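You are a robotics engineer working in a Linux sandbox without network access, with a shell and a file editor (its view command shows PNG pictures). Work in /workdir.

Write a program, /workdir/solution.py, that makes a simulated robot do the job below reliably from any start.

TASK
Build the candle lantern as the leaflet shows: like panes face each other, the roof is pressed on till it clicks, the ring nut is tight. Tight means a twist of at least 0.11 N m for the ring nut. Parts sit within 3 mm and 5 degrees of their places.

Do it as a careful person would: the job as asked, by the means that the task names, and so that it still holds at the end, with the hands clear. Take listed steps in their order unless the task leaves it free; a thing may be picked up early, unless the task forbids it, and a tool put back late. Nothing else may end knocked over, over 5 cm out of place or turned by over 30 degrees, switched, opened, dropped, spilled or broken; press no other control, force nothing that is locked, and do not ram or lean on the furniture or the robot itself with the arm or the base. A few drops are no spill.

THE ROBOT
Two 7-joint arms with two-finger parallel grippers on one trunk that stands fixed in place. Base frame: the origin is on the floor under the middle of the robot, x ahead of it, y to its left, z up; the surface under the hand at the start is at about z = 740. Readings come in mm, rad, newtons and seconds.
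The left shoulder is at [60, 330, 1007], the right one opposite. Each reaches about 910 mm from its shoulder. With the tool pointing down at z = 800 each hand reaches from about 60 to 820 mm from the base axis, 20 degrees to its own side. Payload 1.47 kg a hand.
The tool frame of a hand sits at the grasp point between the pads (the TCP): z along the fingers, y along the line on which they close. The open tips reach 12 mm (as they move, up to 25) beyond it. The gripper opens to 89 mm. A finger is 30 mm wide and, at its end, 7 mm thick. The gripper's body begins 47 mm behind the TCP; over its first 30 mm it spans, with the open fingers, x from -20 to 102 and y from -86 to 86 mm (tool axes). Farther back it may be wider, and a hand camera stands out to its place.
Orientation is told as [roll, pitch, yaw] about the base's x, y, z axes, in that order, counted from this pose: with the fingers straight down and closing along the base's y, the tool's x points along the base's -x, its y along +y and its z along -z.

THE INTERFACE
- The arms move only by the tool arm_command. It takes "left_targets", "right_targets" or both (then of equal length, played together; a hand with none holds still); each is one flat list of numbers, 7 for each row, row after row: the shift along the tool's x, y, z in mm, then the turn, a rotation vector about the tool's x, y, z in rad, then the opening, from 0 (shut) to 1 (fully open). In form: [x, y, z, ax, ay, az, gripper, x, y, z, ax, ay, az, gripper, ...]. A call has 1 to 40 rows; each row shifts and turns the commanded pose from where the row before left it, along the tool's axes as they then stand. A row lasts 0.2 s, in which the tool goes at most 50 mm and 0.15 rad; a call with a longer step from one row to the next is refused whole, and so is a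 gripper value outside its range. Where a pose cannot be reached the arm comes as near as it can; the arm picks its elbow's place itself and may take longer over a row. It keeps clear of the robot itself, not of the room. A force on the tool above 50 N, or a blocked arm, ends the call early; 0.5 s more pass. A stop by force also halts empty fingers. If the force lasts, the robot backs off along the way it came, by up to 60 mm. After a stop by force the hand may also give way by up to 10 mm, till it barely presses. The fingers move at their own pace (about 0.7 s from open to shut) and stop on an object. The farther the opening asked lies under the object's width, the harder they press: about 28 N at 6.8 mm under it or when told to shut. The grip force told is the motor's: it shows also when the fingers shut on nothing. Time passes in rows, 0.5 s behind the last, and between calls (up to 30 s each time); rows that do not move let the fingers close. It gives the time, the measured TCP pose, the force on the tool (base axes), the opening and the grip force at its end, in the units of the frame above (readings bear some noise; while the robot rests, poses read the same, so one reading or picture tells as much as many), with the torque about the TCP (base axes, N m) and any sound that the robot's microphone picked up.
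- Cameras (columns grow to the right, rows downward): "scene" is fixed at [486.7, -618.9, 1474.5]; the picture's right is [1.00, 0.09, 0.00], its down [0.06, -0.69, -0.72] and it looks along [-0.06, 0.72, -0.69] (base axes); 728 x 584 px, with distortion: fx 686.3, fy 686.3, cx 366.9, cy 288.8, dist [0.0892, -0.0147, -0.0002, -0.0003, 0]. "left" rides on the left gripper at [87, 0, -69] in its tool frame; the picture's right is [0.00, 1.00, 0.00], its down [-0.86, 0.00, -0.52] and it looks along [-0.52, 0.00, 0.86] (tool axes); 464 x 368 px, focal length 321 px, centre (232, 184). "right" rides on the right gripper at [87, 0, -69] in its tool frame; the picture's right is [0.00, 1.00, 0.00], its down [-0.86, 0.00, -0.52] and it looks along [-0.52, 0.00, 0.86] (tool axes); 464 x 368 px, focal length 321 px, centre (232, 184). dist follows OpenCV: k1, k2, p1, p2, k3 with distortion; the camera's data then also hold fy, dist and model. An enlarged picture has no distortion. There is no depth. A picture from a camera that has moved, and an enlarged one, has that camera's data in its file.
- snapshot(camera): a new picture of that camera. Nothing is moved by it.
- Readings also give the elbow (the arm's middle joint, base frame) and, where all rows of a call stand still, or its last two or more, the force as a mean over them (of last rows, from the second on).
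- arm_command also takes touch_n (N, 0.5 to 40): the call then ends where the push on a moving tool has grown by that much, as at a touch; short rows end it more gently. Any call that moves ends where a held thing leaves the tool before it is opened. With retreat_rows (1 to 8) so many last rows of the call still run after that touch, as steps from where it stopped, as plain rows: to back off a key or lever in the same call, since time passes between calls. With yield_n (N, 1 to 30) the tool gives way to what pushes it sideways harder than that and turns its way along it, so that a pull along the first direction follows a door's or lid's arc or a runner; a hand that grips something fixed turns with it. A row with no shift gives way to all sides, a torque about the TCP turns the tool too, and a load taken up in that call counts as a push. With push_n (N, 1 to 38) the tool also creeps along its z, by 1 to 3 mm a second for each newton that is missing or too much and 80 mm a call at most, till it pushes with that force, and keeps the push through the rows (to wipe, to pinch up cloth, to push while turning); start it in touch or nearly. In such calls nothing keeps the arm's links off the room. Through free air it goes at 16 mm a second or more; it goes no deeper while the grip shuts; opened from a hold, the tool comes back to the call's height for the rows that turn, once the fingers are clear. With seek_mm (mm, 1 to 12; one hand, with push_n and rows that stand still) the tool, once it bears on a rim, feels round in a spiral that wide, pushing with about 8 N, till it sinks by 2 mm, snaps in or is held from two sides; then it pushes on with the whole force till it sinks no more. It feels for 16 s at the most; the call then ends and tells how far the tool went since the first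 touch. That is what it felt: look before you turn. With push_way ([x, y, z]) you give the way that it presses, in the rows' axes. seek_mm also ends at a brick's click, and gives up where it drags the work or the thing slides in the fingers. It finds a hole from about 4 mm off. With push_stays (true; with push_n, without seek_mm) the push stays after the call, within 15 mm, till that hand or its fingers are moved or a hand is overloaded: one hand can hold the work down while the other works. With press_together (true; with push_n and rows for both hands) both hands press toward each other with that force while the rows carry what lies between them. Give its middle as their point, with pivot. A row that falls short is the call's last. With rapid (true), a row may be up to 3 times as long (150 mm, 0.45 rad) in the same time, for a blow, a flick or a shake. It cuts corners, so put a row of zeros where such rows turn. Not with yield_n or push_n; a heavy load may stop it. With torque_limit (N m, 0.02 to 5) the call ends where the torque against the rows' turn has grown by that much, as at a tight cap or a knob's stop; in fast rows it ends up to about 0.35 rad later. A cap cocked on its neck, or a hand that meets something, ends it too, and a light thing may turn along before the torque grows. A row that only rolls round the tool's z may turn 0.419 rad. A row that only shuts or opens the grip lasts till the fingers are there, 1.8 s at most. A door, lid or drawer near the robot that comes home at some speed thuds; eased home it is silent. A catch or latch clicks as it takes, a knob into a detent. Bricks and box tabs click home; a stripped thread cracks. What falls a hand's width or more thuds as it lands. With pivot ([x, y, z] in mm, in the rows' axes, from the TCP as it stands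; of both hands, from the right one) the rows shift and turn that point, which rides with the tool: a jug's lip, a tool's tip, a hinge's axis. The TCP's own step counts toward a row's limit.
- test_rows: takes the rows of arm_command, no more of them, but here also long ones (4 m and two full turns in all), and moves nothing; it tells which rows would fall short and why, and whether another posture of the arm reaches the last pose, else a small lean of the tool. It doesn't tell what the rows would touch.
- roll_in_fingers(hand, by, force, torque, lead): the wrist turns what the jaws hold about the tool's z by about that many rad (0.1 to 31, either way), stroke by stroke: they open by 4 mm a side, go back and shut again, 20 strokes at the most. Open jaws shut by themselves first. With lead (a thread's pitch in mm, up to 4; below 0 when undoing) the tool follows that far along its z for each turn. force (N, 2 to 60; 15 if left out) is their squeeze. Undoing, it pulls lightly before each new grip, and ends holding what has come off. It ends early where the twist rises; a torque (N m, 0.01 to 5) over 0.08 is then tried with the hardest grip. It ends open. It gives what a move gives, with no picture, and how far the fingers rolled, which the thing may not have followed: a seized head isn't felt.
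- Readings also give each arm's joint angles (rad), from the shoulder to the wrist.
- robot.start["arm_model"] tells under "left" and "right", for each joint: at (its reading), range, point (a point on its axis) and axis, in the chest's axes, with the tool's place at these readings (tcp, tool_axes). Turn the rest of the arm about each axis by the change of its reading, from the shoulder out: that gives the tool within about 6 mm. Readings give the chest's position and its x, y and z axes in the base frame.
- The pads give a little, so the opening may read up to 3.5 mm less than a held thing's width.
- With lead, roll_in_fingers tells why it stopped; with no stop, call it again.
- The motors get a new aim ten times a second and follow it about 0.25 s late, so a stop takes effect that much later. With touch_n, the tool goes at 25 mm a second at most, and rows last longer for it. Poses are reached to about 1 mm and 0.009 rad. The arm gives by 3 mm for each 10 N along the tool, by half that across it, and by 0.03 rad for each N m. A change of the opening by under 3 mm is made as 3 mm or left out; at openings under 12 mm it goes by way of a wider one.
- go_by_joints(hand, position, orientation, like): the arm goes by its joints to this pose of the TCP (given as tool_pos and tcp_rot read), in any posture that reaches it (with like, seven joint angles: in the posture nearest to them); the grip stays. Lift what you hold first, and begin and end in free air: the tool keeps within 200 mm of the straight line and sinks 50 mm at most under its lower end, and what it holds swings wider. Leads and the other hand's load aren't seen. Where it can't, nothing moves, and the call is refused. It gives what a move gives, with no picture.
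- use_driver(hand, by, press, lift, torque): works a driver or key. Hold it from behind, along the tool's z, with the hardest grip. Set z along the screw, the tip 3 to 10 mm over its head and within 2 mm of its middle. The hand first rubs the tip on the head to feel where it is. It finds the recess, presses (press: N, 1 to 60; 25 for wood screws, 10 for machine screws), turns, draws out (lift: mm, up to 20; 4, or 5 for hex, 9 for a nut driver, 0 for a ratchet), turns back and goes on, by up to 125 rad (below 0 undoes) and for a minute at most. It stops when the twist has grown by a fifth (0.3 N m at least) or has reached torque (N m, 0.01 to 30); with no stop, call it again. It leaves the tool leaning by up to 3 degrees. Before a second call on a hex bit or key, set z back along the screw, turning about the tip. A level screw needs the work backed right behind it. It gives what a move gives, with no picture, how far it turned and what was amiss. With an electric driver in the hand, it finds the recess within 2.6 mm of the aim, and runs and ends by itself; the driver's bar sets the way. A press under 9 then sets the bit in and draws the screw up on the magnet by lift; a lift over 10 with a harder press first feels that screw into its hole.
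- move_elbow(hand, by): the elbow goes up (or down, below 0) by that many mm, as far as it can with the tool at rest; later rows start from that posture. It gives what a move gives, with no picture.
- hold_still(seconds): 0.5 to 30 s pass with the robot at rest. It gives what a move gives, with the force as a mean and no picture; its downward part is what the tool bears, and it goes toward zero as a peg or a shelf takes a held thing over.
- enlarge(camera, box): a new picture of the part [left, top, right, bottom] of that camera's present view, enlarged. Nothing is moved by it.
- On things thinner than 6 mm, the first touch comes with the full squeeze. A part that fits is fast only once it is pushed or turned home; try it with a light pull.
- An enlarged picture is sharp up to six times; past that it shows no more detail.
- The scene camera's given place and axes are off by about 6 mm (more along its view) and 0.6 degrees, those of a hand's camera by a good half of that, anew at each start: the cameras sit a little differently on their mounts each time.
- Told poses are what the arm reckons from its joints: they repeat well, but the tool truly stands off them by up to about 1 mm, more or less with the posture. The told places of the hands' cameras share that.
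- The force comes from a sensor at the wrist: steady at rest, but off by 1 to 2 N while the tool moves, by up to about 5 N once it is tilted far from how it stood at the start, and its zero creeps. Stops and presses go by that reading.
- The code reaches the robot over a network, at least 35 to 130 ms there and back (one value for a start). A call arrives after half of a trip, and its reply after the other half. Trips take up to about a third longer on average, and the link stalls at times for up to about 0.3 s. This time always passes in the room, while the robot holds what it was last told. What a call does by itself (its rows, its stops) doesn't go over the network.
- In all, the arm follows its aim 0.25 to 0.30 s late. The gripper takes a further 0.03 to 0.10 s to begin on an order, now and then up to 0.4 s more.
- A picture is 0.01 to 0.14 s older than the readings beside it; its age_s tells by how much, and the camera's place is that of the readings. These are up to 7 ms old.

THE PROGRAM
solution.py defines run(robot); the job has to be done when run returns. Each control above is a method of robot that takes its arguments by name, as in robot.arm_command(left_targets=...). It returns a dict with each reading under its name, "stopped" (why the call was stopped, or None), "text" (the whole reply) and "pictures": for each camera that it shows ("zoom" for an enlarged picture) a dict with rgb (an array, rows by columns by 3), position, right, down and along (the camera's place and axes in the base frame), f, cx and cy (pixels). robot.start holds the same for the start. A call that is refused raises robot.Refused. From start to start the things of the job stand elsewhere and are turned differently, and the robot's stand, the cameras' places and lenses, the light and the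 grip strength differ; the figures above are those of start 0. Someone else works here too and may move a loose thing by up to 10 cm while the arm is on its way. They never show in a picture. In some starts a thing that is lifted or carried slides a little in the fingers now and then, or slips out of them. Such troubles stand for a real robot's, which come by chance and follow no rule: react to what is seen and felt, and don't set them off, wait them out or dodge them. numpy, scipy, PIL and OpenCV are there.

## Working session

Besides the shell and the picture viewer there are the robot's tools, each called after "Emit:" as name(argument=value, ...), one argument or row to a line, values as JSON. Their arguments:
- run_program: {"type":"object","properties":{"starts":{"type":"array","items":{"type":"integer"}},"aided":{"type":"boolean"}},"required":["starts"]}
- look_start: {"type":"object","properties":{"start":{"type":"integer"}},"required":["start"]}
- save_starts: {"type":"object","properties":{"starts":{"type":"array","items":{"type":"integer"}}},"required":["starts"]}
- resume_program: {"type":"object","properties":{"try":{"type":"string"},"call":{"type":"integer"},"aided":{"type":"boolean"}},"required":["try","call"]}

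Start 0 reads:
t: 0.0
left_tool_pos: [429.3, 173.0, 1030.4]
left_tcp_rot: [0.0, 0.0, 0.0]
left_contact_force: [0.0, 0.0, 0.0]
left_ft_torque: [0.0, 0.0, 0.0]
left_grip_width: 88.8
left_finger_force: 0.0
left_joint angles: [0.686, -0.271, -0.251, 2.128, -0.07, 1.276, -2.677]
left_elbow: [46.0, 359.0, 1303.1]
right_tool_pos: [439.8, -144.3, 1058.9]
right_tcp_rot: [0.0, -0.002, 0.0]
right_contact_force: [0.0, 0.0, 0.0]
right_ft_torque: [0.0, 0.0, 0.0]
right_grip_width: 88.8
right_finger_force: 0.1
right_joint angles: [1.517, -0.344, -0.906, 1.976, -0.274, 1.389, -2.45]
right_elbow: [98.0, -399.9, 1294.0]
chest position: [0.1, 0.1, 1007.0]
chest axes: [[1.0, 0.0004, 0.0], [-0.0004, 1.0, 0.0], [0.0, 0.0, 1.0]]
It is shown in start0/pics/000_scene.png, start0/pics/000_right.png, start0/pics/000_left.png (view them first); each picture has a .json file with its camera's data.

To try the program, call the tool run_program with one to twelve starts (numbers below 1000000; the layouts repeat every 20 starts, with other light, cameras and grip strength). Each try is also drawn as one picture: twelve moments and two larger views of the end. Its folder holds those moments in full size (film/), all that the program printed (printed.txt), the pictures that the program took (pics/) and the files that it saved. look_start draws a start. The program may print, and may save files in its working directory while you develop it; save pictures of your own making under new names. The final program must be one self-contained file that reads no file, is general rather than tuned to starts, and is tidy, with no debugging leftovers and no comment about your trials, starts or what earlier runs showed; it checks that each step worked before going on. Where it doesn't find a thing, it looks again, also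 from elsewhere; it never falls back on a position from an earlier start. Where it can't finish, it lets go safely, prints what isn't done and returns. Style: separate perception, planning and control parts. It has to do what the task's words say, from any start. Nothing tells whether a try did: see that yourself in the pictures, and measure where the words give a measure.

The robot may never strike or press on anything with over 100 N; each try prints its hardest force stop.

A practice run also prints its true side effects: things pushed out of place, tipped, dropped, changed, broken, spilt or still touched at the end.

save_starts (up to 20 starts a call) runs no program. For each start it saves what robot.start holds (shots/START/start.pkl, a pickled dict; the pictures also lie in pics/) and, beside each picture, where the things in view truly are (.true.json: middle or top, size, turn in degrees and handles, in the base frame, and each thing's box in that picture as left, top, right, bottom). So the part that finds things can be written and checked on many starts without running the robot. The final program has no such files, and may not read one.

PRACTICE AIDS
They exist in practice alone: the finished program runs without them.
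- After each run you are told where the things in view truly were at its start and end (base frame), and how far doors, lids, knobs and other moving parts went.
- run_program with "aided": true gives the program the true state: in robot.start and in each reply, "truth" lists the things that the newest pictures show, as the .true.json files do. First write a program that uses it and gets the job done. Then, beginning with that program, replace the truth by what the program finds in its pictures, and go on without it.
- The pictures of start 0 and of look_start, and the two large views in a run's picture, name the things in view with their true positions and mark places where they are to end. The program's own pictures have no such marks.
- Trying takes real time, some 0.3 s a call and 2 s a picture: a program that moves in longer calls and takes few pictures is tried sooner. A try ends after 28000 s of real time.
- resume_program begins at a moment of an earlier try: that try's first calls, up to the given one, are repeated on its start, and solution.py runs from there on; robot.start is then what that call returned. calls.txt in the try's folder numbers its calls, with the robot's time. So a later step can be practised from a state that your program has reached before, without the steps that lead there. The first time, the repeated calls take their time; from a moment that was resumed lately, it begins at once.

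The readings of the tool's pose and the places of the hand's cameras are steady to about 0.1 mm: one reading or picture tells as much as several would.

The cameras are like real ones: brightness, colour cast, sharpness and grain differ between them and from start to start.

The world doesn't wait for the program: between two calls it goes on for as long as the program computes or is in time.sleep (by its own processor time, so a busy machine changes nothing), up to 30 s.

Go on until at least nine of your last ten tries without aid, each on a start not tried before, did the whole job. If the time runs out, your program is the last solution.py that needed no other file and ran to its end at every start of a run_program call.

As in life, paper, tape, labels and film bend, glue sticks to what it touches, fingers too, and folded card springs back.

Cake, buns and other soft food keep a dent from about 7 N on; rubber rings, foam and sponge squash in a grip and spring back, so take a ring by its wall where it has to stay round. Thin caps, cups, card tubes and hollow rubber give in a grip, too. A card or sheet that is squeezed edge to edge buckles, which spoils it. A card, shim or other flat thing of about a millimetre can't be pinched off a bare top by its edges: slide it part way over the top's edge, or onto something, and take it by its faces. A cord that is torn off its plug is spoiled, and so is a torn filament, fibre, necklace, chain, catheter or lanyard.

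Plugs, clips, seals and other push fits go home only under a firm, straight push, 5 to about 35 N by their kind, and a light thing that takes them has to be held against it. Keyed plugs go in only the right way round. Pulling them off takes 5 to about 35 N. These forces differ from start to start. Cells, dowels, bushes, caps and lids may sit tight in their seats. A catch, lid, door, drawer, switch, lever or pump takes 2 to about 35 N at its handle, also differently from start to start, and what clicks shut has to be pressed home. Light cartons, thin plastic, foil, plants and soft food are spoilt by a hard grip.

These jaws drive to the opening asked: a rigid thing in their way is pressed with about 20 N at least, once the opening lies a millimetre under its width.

```bash
cd /workdir; ls -laR . | head -50; cat start0/pics/*.json; nproc; free -g
```

```text
.:
total 16
drwxr-xr-x  4 agent agent 4096 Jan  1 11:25 .
drwxr-xr-x 22 root  root  4096 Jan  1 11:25 ..
drwxr-xr-x  2 agent agent 4096 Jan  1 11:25 pics
drwxr-xr-x  3 agent agent 4096 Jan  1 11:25 start0

./pics:
total 8
drwxr-xr-x 2 agent agent 4096 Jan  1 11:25 .
drwxr-xr-x 4 agent agent 4096 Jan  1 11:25 ..

./start0:
total 12
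drwxr-xr-x 3 agent agent 4096 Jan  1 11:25 .
drwxr-xr-x 4 agent agent 4096 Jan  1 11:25 ..
drwxr-xr-x 2 agent agent 4096 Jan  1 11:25 pics

./start0/pics:
total 908
drwxr-xr-x 2 agent agent   4096 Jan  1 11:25 .
drwxr-xr-x 3 agent agent   4096 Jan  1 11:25 ..
-rw-r--r-- 1 agent agent    193 Jan  1  1970 000_left.json
-rw-r--r-- 1 agent agent 206458 Jan  1  1970 000_left.png
-rw-r--r-- 1 agent agent    191 Jan  1  1970 000_right.json
-rw-r--r-- 1 agent agent 218896 Jan  1  1970 000_right.png
-rw-r--r-- 1 agent agent    276 Jan  1  1970 000_scene.json
-rw-r--r-- 1 agent agent 475353 Jan  1  1970 000_scene.png
{"position": [342.4, 172.3, 1100.1], "right": [-0.0021, 1.0, -0.0001], "down": [0.8558, 0.0018, 0.5172], "along": [0.5172, 0.001, -0.8558], "f": 320.7, "cx": 232.0, "cy": 184.0, "age_s": 0.021}{"position": [352.9, -144.0, 1128.2], "right": [-0.0015, 1.0, 0.0004], "down": [0.855, 0.001, 0.5186], "along": [0.5186, 0.0012, -0.855], "f": 320.7, "cx": 232.0, "cy": 184.0, "age_s": 0.034}{"position": [486.7, -618.9, 1474.5], "right": [0.9963, 0.0863, 0.0], "down": [0.0596, -0.6881, -0.7231], "along": [-0.0624, 0.7204, -0.6907], "f": 686.3, "cx": 366.9, "cy": 288.8, "fy": 686.3, "dist": [0.0892, -0.0147, -0.0002, -0.0003, 0], "model": "radial", "age_s": 0.043}2
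               total        used        free      shared  buff/cache   available
Mem:               3           0           3           0           0           3
Swap:              0           0           0
```

View /workdir/start0/pics/000_scene.png

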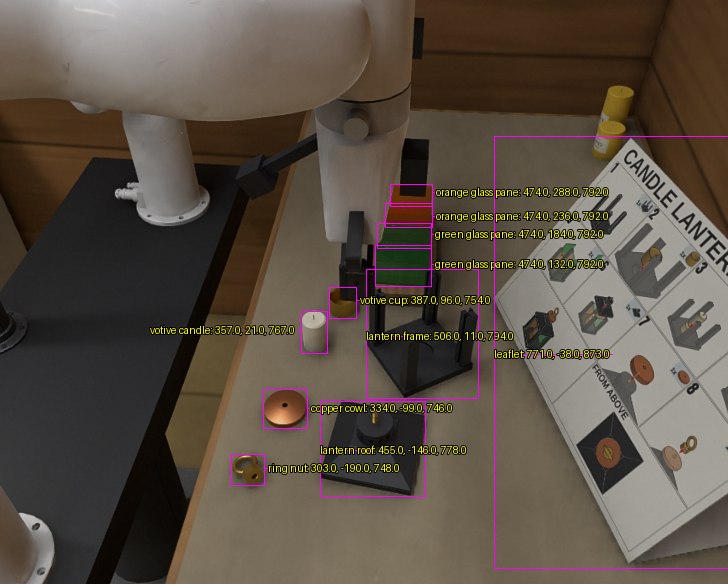

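View /workdir/start0/pics/000_right.png

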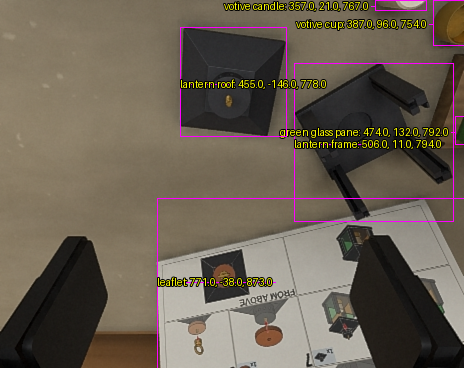

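View /workdir/start0/pics/000_left.png

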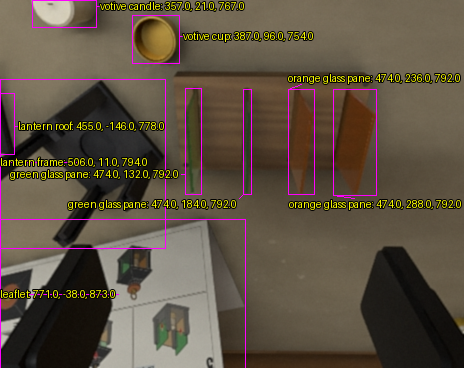

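Emit:
save_starts(
  starts=[0,1,2,3,4,5,6,7,8,9,10,11,12,13,14,15,16,17,18,19],
)

```text
shots/0: start.pkl, pics/000_scene.true.json, pics/000_right.true.json, pics/000_left.true.json
shots/1: start.pkl, pics/000_scene.true.json, pics/000_right.true.json, pics/000_left.true.json
shots/2: start.pkl, pics/000_scene.true.json, pics/000_right.true.json, pics/000_left.true.json
shots/3: start.pkl, pics/000_scene.true.json, pics/000_right.true.json, pics/000_left.true.json
shots/4: start.pkl, pics/000_scene.true.json, pics/000_right.true.json, pics/000_left.true.json
shots/5: start.pkl, pics/000_scene.true.json, pics/000_right.true.json, pics/000_left.true.json
shots/6: start.pkl, pics/000_scene.true.json, pics/000_right.true.json, pics/000_left.true.json
shots/7: start.pkl, pics/000_scene.true.json, pics/000_right.true.json, pics/000_left.true.json
shots/8: start.pkl, pics/000_scene.true.json, pics/000_right.true.json, pics/000_left.true.json
shots/9: start.pkl, pics/000_scene.true.json, pics/000_right.true.json, pics/000_left.true.json
shots/10: start.pkl, pics/000_scene.true.json, pics/000_right.true.json, pics/000_left.true.json
shots/11: start.pkl, pics/000_scene.true.json, pics/000_right.true.json, pics/000_left.true.json
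shots/12: start.pkl, pics/000_scene.true.json, pics/000_right.true.json, pics/000_left.true.json
shots/13: start.pkl, pics/000_scene.true.json, pics/000_right.true.json, pics/000_left.true.json
shots/14: start.pkl, pics/000_scene.true.json, pics/000_right.true.json, pics/000_left.true.json
shots/15: start.pkl, pics/000_scene.true.json, pics/000_right.true.json, pics/000_left.true.json
shots/16: start.pkl, pics/000_scene.true.json, pics/000_right.true.json, pics/000_left.true.json
shots/17: start.pkl, pics/000_scene.true.json, pics/000_right.true.json, pics/000_left.true.json
shots/18: start.pkl, pics/000_scene.true.json, pics/000_right.true.json, pics/000_left.true.json
shots/19: start.pkl, pics/000_scene.true.json, pics/000_right.true.json, pics/000_left.true.json
```

```bash
cd /workdir; ls -R . | head -60; python3 -c "
import sys, numpy, scipy, cv2, PIL; print(sys.version, numpy.__version__, scipy.__version__, cv2.__version__, PIL.__version__)"; pip list 2>/dev/null
```

```text
.:
pics
shots
start0

./pics:

./shots:
0
1
10
11
12
13
14
15
16
17
18
19
2
3
4
5
6
7
8
9

./shots/0:
pics
start.pkl

./shots/0/pics:
000_left.json
000_left.png
000_left.true.json
000_right.json
000_right.png
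000_right.true.json
000_scene.json
000_scene.png
000_scene.true.json

./shots/1:
pics
start.pkl

./shots/1/pics:
000_left.json
000_left.png
000_left.true.json
000_right.json
000_right.png
000_right.true.json
000_scene.json
000_scene.png
000_scene.true.json

./shots/10:
3.13.15 (main, Aug  5 2026, 12:25:43) [GCC 15.3.0] 2.3.5 1.16.1 4.12.0 12.3.0
```

```bash
cd /workdir; cat shots/0/pics/000_scene.true.json; echo; python3 -c "
import pickle
d=pickle.load(open('shots/0/start.pkl','rb'))
for k,v in d.items():
    if k=='pictures':
        for c,p in v.items(): print(c,{a:(b.shape if hasattr(b,'shape') else b) for a,b in p.items()})
    else: print(k,repr(v))
"
```

```text
{"time_s": 0.0, "things": [{"name": "lantern frame", "centre": [506.0, 11.0, 794.0], "size": [110.0, 110.0, 108.0], "yaw": 123.0, "tilt": 0, "foot_top_z": [740.0, 848.0], "box": [366, 269, 478, 398]}, {"name": "votive cup", "centre": [387.0, 96.0, 754.0], "size": [40.0, 40.0, 28.0], "yaw": -173.0, "tilt": 0, "foot_top_z": [740.0, 768.0], "box": [329, 287, 356, 318]}, {"name": "votive candle", "centre": [357.0, 21.0, 767.0], "size": [34.0, 34.0, 54.0], "yaw": 155.0, "tilt": 0, "foot_top_z": [740.0, 794.0], "box": [301, 311, 327, 353]}, {"name": "orange glass pane", "centre": [474.0, 288.0, 792.0], "size": [81.0, 3.0, 93.0], "yaw": 0.0, "tilt": 0, "foot_top_z": [746.0, 839.0], "box": [390, 184, 432, 206]}, {"name": "green glass pane", "centre": [474.0, 184.0, 792.0], "size": [81.0, 3.0, 93.0], "yaw": 0.0, "tilt": 0, "foot_top_z": [746.0, 839.0], "box": [377, 223, 431, 248]}, {"name": "orange glass pane", "centre": [474.0, 236.0, 792.0], "size": [81.0, 3.0, 93.0], "yaw": 0.0, "tilt": 0, "foot_top_z": [746.0, 839.0], "box": [385, 203, 432, 227]}, {"name": "green glass pane", "centre": [474.0, 132.0, 792.0],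 "size": [81.0, 3.0, 93.0], "yaw": 0.0, "tilt": 0, "foot_top_z": [746.0, 839.0], "box": [375, 245, 431, 286]}, {"name": "copper cowl", "centre": [334.0, -99.0, 746.0], "size": [56.0, 56.0, 12.0], "yaw": 159.0, "tilt": 0, "foot_top_z": [740.0, 752.0], "box": [263, 389, 307, 428]}, {"name": "lantern roof", "centre": [455.0, -146.0, 778.0], "size": [111.0, 111.0, 76.0], "yaw": 173.0, "tilt": 0, "foot_top_z": [740.0, 816.0], "box": [320, 401, 425, 496]}, {"name": "ring nut", "centre": [303.0, -190.0, 748.0], "size": [34.0, 22.0, 44.0], "yaw": -139.0, "tilt": 105, "foot_top_z": [731.0, 764.0], "box": [231, 454, 264, 485]}, {"name": "leaflet", "centre": [771.0, -38.0, 873.0], "size": [420.0, 193.0, 265.0], "yaw": -73.0, "tilt": 0, "foot_top_z": [740.0, 1005.0], "box": [494, 136, 748, 568]}]}
stopped None
text 't: 0.0\nleft_tool_pos: [429.3, 173.0, 1030.4]\nleft_tcp_rot: [0.0, 0.0, 0.0]\nleft_contact_force: [0.0, 0.0, 0.0]\nleft_ft_torque: [0.0, 0.0, 0.0]\nleft_grip_width: 88.8\nleft_finger_force: 0.0\nleft_joint angles: [0.686, -0.271, -0.251, 2.128, -0.07, 1.276, -2.677]\nleft_elbow: [46.0, 359.0, 1303.1]\nright_tool_pos: [439.8, -144.3, 1058.9]\nright_tcp_rot: [0.0, -0.002, 0.0]\nright_contact_force: [0.0, 0.0, 0.0]\nright_ft_torque: [0.0, 0.0, 0.0]\nright_grip_width: 88.8\nright_finger_force: 0.1\nright_joint angles: [1.517, -0.344, -0.906, 1.976, -0.274, 1.389, -2.45]\nright_elbow: [98.0, -399.9, 1294.0]\nchest position: [0.1, 0.1, 1007.0]\nchest axes: [[1.0, 0.0004, 0.0], [-0.0004, 1.0, 0.0], [0.0, 0.0, 1.0]]'
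t 0.0
left_tool_pos [429.3, 173.0, 1030.4]
left_tcp_rot [0.0, 0.0, 0.0]
left_contact_force [0.0, 0.0, 0.0]
left_ft_torque [0.0, 0.0, 0.0]
left_grip_width 88.8
left_finger_force 0.0
left_joint angles [0.686, -0.271, -0.251, 2.128, -0.07, 1.276, -2.677]
left_elbow [46.0, 359.0, 1303.1]
right_tool_pos [439.8, -144.3, 1058.9]
right_tcp_rot [0.0, -0.002, 0.0]
right_contact_force [0.0, 0.0, 0.0]
right_ft_torque [0.0, 0.0, 0.0]
right_grip_width 88.8
right_finger_force 0.1
right_joint angles [1.517, -0.344, -0.906, 1.976, -0.274, 1.389, -2.45]
right_elbow [98.0, -399.9, 1294.0]
chest position [0.1, 0.1, 1007.0]
chest axes [[1.0, 0.0004, 0.0], [-0.0004, 1.0, 0.0], [0.0, 0.0, 1.0]]
scene {'position': (3,), 'right': (3,), 'down': (3,), 'along': (3,), 'f': 686.3, 'cx': 366.9, 'cy': 288.8, 'fy': 686.3, 'dist': (5,), 'model': 'radial', 'age_s': 0.043, 'rgb': (584, 728, 3)}
right {'position': (3,), 'right': (3,), 'down': (3,), 'along': (3,), 'f': 320.7, 'cx': 232.0, 'cy': 184.0, 'age_s': 0.034, 'rgb': (368, 464, 3)}
left {'position': (3,), 'right': (3,), 'down': (3,), 'along': (3,), 'f': 320.7, 'cx': 232.0, 'cy': 184.0, 'age_s': 0.021, 'rgb': (368, 464, 3)}
arm_model {'left': {'at': [0.68644, -0.27018, -0.25168, 2.12843, -0.06946, 1.27549, -2.67751], 'range': [[-3.05433, 3.05433], [-2.02458, 2.05949], [-3.05433, 3.05433], [-0.05236, 3.15905], [-3.05433, 3.05433], [-1.65806, 3.10669], [-3.05433, 3.05433]], 'point': [[60.0, 330.0, 0.0], [60.0, 330.0, 0.0], [-0.5, 379.6, 282.4], [45.7, 358.6, 295.9], [361.3, 206.8, 270.4], [361.3, 206.8, 270.4], [429.3, 172.8, 173.4]], 'axis': [[0.0, 0.0, -1.0], [0.6337, 0.7736, 0.0], [0.2065, -0.1692, -0.9637], [0.4282, 0.9012, -0.0665], [-0.8558, 0.428, 0.2906], [0.4473, 0.8944, -0.0001], [-0.0003, 0.0003, 1.0]], 'slides': [False, False, False, False, False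, False, False], 'tcp': [429.3, 172.7, 23.6], 'tool_axes': [[-1.0, -0.0004, -0.0003], [-0.0004, 1.0, -0.0003], [0.0003, -0.0003, -1.0]]}, 'right': {'at': [1.51687, -0.34296, -0.9053, 1.97536, -0.27367, 1.38893, -2.45009], 'range': [[-3.05433, 3.05433], [-2.02458, 2.05949], [-3.05433, 3.05433], [-0.05236, 3.15905], [-3.05433, 3.05433], [-1.65806, 3.10669], [-3.05433, 3.05433]], 'point': [[60.0, -330.0, 0.0], [60.0, -330.0, 0.0], [54.7, -428.4, 275.9], [97.6, -400.1, 286.8], [380.8, -192.9, 298.7], [380.8, -192.9, 298.7], [439.5, -144.5, 201.8]], 'axis': [[0.0, 0.0, 1.0], [-0.9985, 0.054, 0.0], [-0.0182, -0.3358, 0.9418], [-0.5766, 0.773, 0.2645], [0.758, 0.627, -0.1797], [-0.6375, 0.7704, -0.0013], [0.0017, -0.0003, -1.0]], 'slides': [False, False, False, False, False, False, False], 'tcp': [439.8, -144.5, 52.0], 'tool_axes': [[-1.0, 0.0002, -0.0017], [0.0002, 1.0, -0.0003], [0.0017, -0.0003, -1.0]]}}
```

```bash
cd /workdir; mkdir -p view; python3 -c "
from PIL import Image
for g in range(4):
    W=Image.new('RGB',(728*3,584*2))
    for i in range(6):
        s=g*6+i
        if s<20: W.paste(Image.open(f'shots/{s}/pics/000_scene.png'),(728*(i%3),584*(i//3)))
    W.save(f'view/scenes{g}.png')
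"
```

```text
(no output)
```

View /workdir/view/scenes0.png

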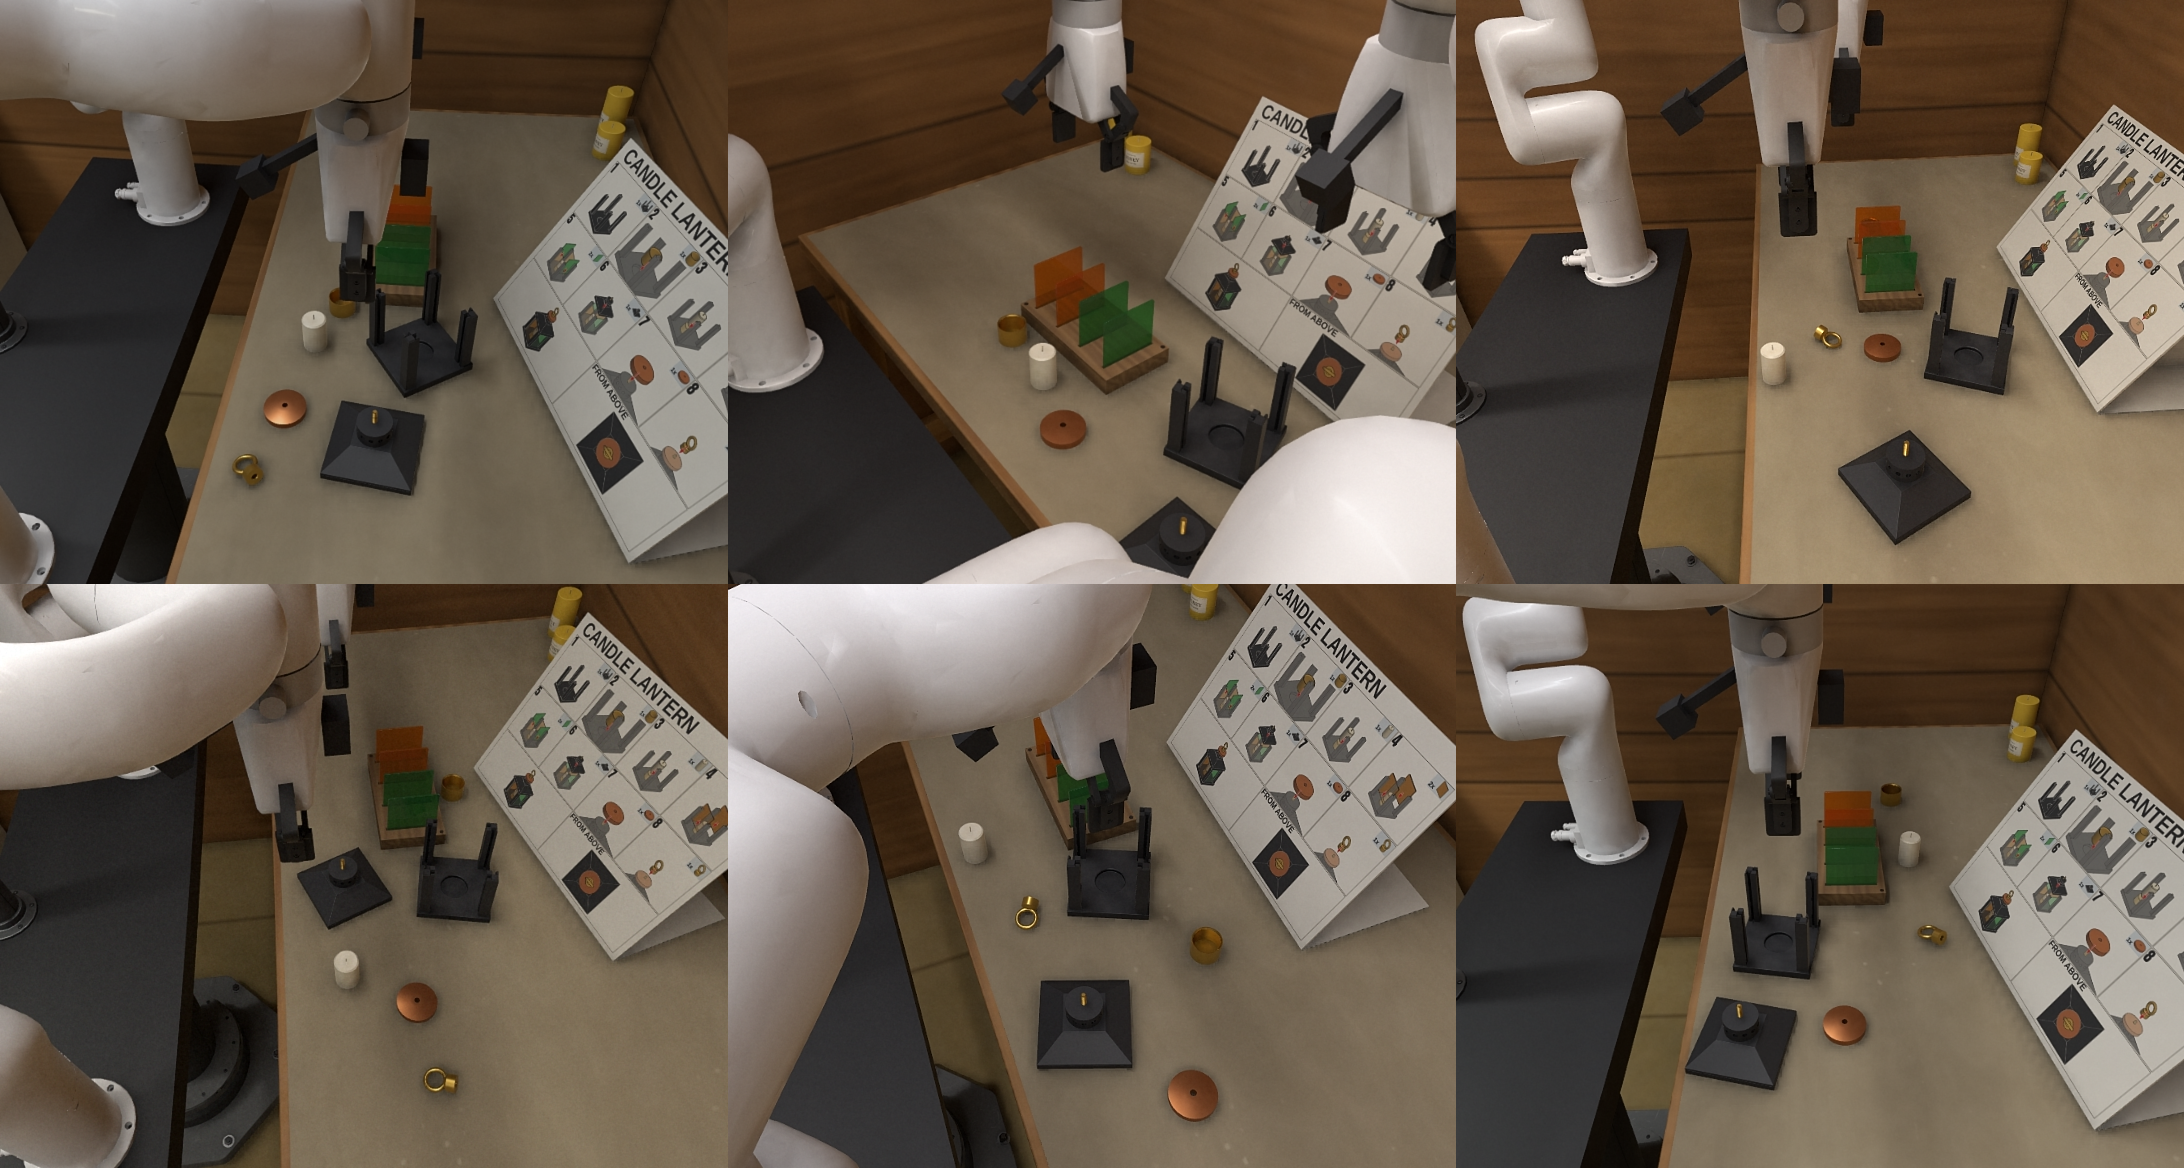

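```bash
cd /workdir; python3 -c "
import json,pickle,collections
T={}
for s in range(20):
    th={}
    for c in ['scene','left','right']:
        for t in json.load(open(f'shots/{s}/pics/000_{c}.true.json'))['things']:
            th[(t['name'],tuple(t['centre']))]=t
    T[s]=th
names=sorted({k[0] for th in T.values() for k in th})
for n in names:
    print(n)
    for s in range(20):
        L=[t for k,t in T[s].items() if k[0]==n]
        print('  ',s,' | '.join('%s y%d t%d'%(','.join('%d'%v for v in t['centre']),t['yaw'],t['tilt']) for t in L), {tuple(t['size']) for t in L} if s<2 or n=='x' else '')
    print('  sizes',{tuple(t['size']) for th in T.values() for k,t in th.items() if k[0]==n})
for s in range(20):
    d=pickle.load(open(f'shots/{s}/start.pkl','rb'))
    print(s,d['left_tool_pos'],d['right_tool_pos'],d['pictures']['scene']['position'],d['pictures']['scene']['f'],d['pictures']['left']['f'],d['pictures']['right']['f'],d['chest position'],d['arm_model']['left']['point'][0])
" > view/truth.txt; head -c 14000 view/truth.txt
```

```text
copper cowl
   0 334,-99,746 y159 t0 {(56.0, 56.0, 12.0)}
   1 292,-8,746 y16 t0 {(56.0, 56.0, 12.0)}
   2 495,66,746 y170 t0 
   3 487,-214,746 y100 t0 
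   4 433,-282,746 y-3 t0 
   5 453,-72,746 y117 t0 
   6 368,-379,746 y-91 t0 
   7 396,157,746 y71 t0 
   8 376,105,746 y-73 t0 
   9 354,-12,746 y155 t0 
   10 350,-181,746 y-81 t0 
   11 359,-173,746 y-139 t0 
   12 403,-65,746 y15 t0 
   13 421,-163,746 y112 t0 
   14 343,-5,746 y-122 t0 
   15 399,-124,746 y66 t0 
   16 358,50,746 y21 t0 
   17 313,-76,746 y38 t0 
   18 300,-170,746 y57 t0 
   19 415,-8,746 y-158 t0 
  sizes {(56.0, 56.0, 12.0)}
green glass pane
   0 474,184,792 y0 t0 | 474,132,792 y0 t0 {(81.0, 3.0, 93.0)}
   1 424,84,792 y0 t0 | 424,32,792 y0 t0 {(81.0, 3.0, 93.0)}
   2 524,234,792 y0 t0 | 524,182,792 y0 t0 
   3 524,134,792 y0 t0 | 524,82,792 y0 t0 
   4 474,184,792 y0 t0 | 474,132,792 y0 t0 
   5 474,234,792 y0 t0 | 474,182,792 y0 t0 
   6 424,134,792 y0 t0 | 424,82,792 y0 t0 
   7 474,284,792 y0 t0 | 474,232,792 y0 t0 
   8 524,284,792 y0 t0 | 524,232,792 y0 t0 
   9 524,284,792 y0 t0 | 524,232,792 y0 t0 
   10 424,134,792 y0 t0 | 424,82,792 y0 t0 
   11 424,134,792 y0 t0 | 424,82,792 y0 t0 
   12 574,284,792 y0 t0 | 574,232,792 y0 t0 
   13 524,134,792 y0 t0 | 524,82,792 y0 t0 
   14 474,234,792 y0 t0 | 474,182,792 y0 t0 
   15 474,234,792 y0 t0 | 474,182,792 y0 t0 
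   16 474,134,792 y0 t0 | 474,82,792 y0 t0 
   17 474,234,792 y0 t0 | 474,182,792 y0 t0 
   18 424,184,792 y0 t0 | 424,132,792 y0 t0 
   19 424,134,792 y0 t0 | 424,82,792 y0 t0 
  sizes {(81.0, 3.0, 93.0)}
lantern frame
   0 506,11,794 y123 t0 {(110.0, 110.0, 108.0)}
   1 435,-139,794 y112 t0 {(110.0, 110.0, 108.0)}
   2 617,29,794 y-112 t0 
   3 574,-33,794 y168 t0 
   4 455,30,794 y66 t0 
   5 362,71,794 y-99 t0 
   6 443,-34,794 y170 t0 
   7 531,140,794 y72 t0 
   8 542,101,794 y-91 t0 
   9 471,151,794 y1 t0 
   10 335,-62,794 y-166 t0 
   11 479,-18,794 y4 t0 
   12 626,151,794 y-94 t0 
   13 545,-22,794 y-85 t0 
   14 461,28,794 y4 t0 
   15 509,82,794 y-11 t0 
   16 553,-12,794 y-70 t0 
   17 502,75,794 y125 t0 
   18 387,-58,794 y-179 t0 
   19 437,-159,794 y177 t0 
  sizes {(110.0, 110.0, 108.0)}
lantern roof
   0 455,-146,778 y173 t0 {(111.0, 111.0, 76.0)}
   1 280,-227,778 y4 t0 {(111.0, 111.0, 76.0)}
   2 483,-179,778 y-61 t0 
   3 404,-10,778 y112 t0 
   4 349,-155,778 y70 t0 
   5 323,-94,778 y-13 t0 
   6 462,-247,778 y12 t0 
   7 512,-51,778 y2 t0 
   8 607,-67,778 y60 t0 
   9 516,-39,778 y-9 t0 
   10 570,-222,778 y-87 t0 
   11 405,-414,778 y-113 t0 
   12 693,-106,778 y24 t0 
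   13 583,-248,778 y100 t0 
   14 400,-184,778 y131 t0 
   15 544,-68,778 y89 t0 
   16 559,-230,778 y108 t0 
   17 560,-156,778 y119 t0 
   18 495,-295,778 y66 t0 
   19 300,-317,778 y89 t0 
  sizes {(111.0, 111.0, 76.0)}
leaflet
   0 771,-38,873 y-73 t0 {(420.0, 193.0, 265.0)}
   1 673,-64,873 y-96 t0 {(420.0, 193.0, 265.0)}
   2  
   3  
   4  
   5  
   6 730,1,873 y-102 t0 
   7 757,65,873 y-96 t0 
   8 807,30,873 y-91 t0 
   9  
   10  
   11 708,61,873 y-107 t0 
   12  
   13 808,-51,873 y-99 t0 
   14 776,-41,873 y-93 t0 
   15  
   16 756,-138,873 y-89 t0 
   17 770,64,873 y-91 t0 
   18 693,-68,873 y-87 t0 
   19 703,46,873 y-85 t0 
  sizes {(420.0, 193.0, 265.0)}
orange glass pane
   0 474,288,792 y0 t0 | 474,236,792 y0 t0 {(81.0, 3.0, 93.0)}
   1 424,188,792 y0 t0 | 424,136,792 y0 t0 {(81.0, 3.0, 93.0)}
   2 524,338,792 y0 t0 | 524,286,792 y0 t0 
   3 524,238,792 y0 t0 | 524,186,792 y0 t0 
   4 474,288,792 y0 t0 | 474,236,792 y0 t0 
   5 474,338,792 y0 t0 | 474,286,792 y0 t0 
   6 424,238,792 y0 t0 | 424,186,792 y0 t0 
   7 474,388,792 y0 t0 | 474,336,792 y0 t0 
   8 524,388,792 y0 t0 | 524,336,792 y0 t0 
   9 524,388,792 y0 t0 | 524,336,792 y0 t0 
   10 424,238,792 y0 t0 | 424,186,792 y0 t0 
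   11 424,238,792 y0 t0 | 424,186,792 y0 t0 
   12 574,388,792 y0 t0 | 574,336,792 y0 t0 
   13 524,238,792 y0 t0 | 524,186,792 y0 t0 
   14 474,338,792 y0 t0 | 474,286,792 y0 t0 
   15 474,338,792 y0 t0 | 474,286,792 y0 t0 
   16 474,238,792 y0 t0 | 474,186,792 y0 t0 
   17 474,338,792 y0 t0 | 474,286,792 y0 t0 
   18 424,288,792 y0 t0 | 424,236,792 y0 t0 
   19 424,238,792 y0 t0 | 424,186,792 y0 t0 
  sizes {(81.0, 3.0, 93.0)}
ring nut
   0 303,-190,748 y-139 t105 {(34.0, 22.0, 44.0)}
   1 445,-314,748 y-160 t105 {(34.0, 22.0, 44.0)}
   2 417,91,748 y53 t105 
   3 498,-322,748 y-113 t105 
   4 331,19,748 y-32 t105 
   5 588,90,748 y-139 t105 
   6 237,160,748 y178 t105 
   7 302,-39,748 y95 t105 
   8 413,-41,748 y-61 t105 
   9 493,-219,748 y-178 t105 
   10 470,-283,748 y120 t105 
   11 253,-217,748 y57 t105 
   12 491,-83,748 y-99 t105 
   13 443,-289,748 y12 t105 
   14 542,-88,748 y81 t105 
   15 311,-255,748 y-59 t105 
   16 313,-261,748 y-34 t105 
   17 384,88,748 y-28 t105 
   18 471,59,748 y-126 t105 
   19 330,-166,748 y-109 t105 
  sizes {(34.0, 22.0, 44.0)}
votive candle
   0 357,21,767 y155 t0 {(34.0, 34.0, 54.0)}
   1 321,78,767 y-43 t0 {(34.0, 34.0, 54.0)}
   2 332,17,767 y-139 t0 
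   3 395,-165,767 y-73 t0 
   4 295,150,767 y75 t0 
   5 576,268,767 y41 t0 
   6 391,295,767 y-77 t0 
   7 306,332,767 y-41 t0 
   8 415,237,767 y-164 t0 
   9 427,302,767 y120 t0 
   10 440,-49,767 y-164 t0 
   11 381,283,767 y-122 t0 
   12 403,310,767 y-60 t0 
   13 340,261,767 y-110 t0 
   14 600,131,767 y-82 t0 
   15 396,328,767 y-109 t0 
   16 394,139,767 y-56 t0 
   17 620,238,767 y1 t0 
   18 321,334,767 y130 t0 
   19 237,16,767 y-1 t0 
  sizes {(34.0, 34.0, 54.0)}
votive cup
   0 387,96,754 y-173 t0 {(40.0, 40.0, 28.0)}
   1 336,177,754 y-31 t0 {(40.0, 40.0, 28.0)}
   2 522,407,754 y24 t0 
   3 610,170,754 y102 t0 
   4 530,-114,754 y-38 t0 
   5 564,456,754 y-9 t0 
   6 339,108,754 y-108 t0 
   7 395,56,754 y-175 t0 
   8 407,363,754 y128 t0 
   9 477,432,754 y22 t0 
   10 321,-280,754 y-64 t0 
   11 338,53,754 y-171 t0 
   12 694,304,754 y153 t0 
   13 361,21,754 y113 t0 
   14 364,188,754 y60 t0 
   15 351,26,754 y-141 t0 
   16 406,-162,754 y113 t0 
   17 368,302,754 y-169 t0 
   18 298,114,754 y80 t0 
   19 415,339,754 y-48 t0 
  sizes {(40.0, 40.0, 28.0)}
0 [429.3, 173.0, 1030.4] [439.8, -144.3, 1058.9] [ 486.7 -618.9 1474.5] 686.3 320.7 320.7 [0.1, 0.1, 1007.0] [60.0, 330.0, 0.0]
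1 [440.3, 142.4, 1018.1] [410.4, -280.3, 1107.5] [ -65.3 -547.1 1427. ] 760.6 320.7 320.7 [0.1, -0.0, 1007.0] [60.0, 330.0, 0.0]
2 [442.8, 228.1, 1062.2] [370.9, -126.4, 1100.3] [ 362.2 -646.6 1354.2] 625.3 320.7 320.7 [0.1, 0.0, 1007.0] [60.0, 330.0, 0.0]
3 [418.5, 197.8, 1010.8] [356.2, -163.0, 1103.2] [ 384.2 -560.1 1545.8] 620.2 320.7 320.7 [-0.1, -0.0, 1007.1] [60.0, 330.0, 0.0]
4 [310.2, 642.8, 1018.2] [379.4, -95.7, 1093.9] [ 218.3 -547.9 1573.9] 743.0 320.7 320.7 [0.1, 0.1, 1006.8] [60.0, 330.0, 0.0]
5 [386.2, 254.2, 1092.1] [388.2, -53.7, 1087.7] [ 415.3 -586.3 1434.8] 635.9 320.7 320.7 [-0.1, 0.0, 1007.1] [60.0, 330.0, 0.0]
6 [398.2, 236.2, 1059.4] [447.7, -117.7, 1015.3] [ -41.5  165.2 2089.6] 776.5 320.7 320.7 [-0.1, 0.1, 1007.1] [60.0, 330.0, 0.0]
7 [430.2, 466.6, 1080.1] [462.8, 1.4, 1062.5] [   5.4  726.7 1466.3] 776.5 320.7 320.7 [-0.1, 0.1, 1007.0] [60.0, 330.0, 0.0]
8 [457.7, 390.4, 1054.9] [456.8, -74.3, 1017.9] [ 194.6  111.6 1729.6] 776.5 320.7 320.7 [-0.2, 0.0, 1007.1] [60.0, 330.0, 0.0]
9 [240.4, 687.5, 1083.1] [389.5, -43.8, 1091.1] [ 303.1  466.6 1871.9] 719.6 320.7 320.7 [0.0, 0.1, 1006.8] [60.0, 330.0, 0.0]
10 [375.3, 112.1, 1087.7] [402.5, -229.2, 1038.8] [ 191.7  -98.8 1725. ] 593.4 320.7 320.7 [0.0, 0.2, 1007.0] [60.0, 330.0, 0.0]
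11 [416.7, 201.8, 1013.4] [427.4, -177.9, 1071.4] [-115.8 -370.5 1659.7] 681.3 320.7 320.7 [-0.0, 0.1, 1007.0] [60.0, 330.0, 0.0]
12 [487.1, 451.8, 1036.5] [462.6, -9.9, 1067.0] [ 137.3  256.  2119.6] 776.5 320.7 320.7 [0.1, 0.0, 1006.8] [60.0, 330.0, 0.0]
13 [404.5, 223.3, 1088.8] [430.5, -170.0, 997.9] [ 219.3 -182.9 1785.3] 633.8 320.7 320.7 [-0.1, -0.2, 1007.0] [60.0, 330.0, 0.0]
14 [456.6, 277.0, 1024.7] [439.8, -144.5, 1047.3] [ 128.1   53.4 2025.8] 776.5 320.7 320.7 [0.1, 0.1, 1007.0] [60.0, 330.0, 0.0]
15 [422.9, 334.3, 1005.7] [389.9, -38.0, 1070.3] [ 250.1 -684.6 1389.6] 654.1 320.7 320.7 [-0.0, 0.1, 1007.1] [60.0, 330.0, 0.0]
16 [357.9, 159.6, 1093.5] [444.3, -126.9, 1013.1] [ 196.6 -668.  1434.8] 691.6 320.7 320.7 [-0.0, -0.1, 1007.0] [60.0, 330.0, 0.0]
17 [404.1, 225.1, 1033.2] [455.3, -83.2, 1049.6] [ 114.9 -633.3 1186.8] 739.8 320.7 320.7 [-0.1, 0.0, 1007.0] [60.0, 330.0, 0.0]
18 [355.9, 161.8, 1092.9] [431.4, -169.2, 1067.7] [-165.     7.7 2066.6] 776.5 320.7 320.7 [0.0, -0.1, 1007.0] [60.0, 330.0, 0.0]
19 [379.8, 96.6, 1059.5] [386.8, -253.8, 1053.2] [ 171.8  -90.5 1774.9] 586.7 320.7 320.7 [0.1, -0.0, 1006.9] [60.0, 330.0, 0.0]
```

```bash
cd /workdir; python3 -c "
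from PIL import Image
W=Image.new('RGB',(520*4,417*4))
for i,s in enumerate(range(6,20)):
    W.paste(Image.open(f'shots/{s}/pics/000_scene.png').resize((520,417),Image.LANCZOS),(520*(i%4),417*(i//4)))
W.save('view/scenes1.png')
"
```

```text
(no output)
```

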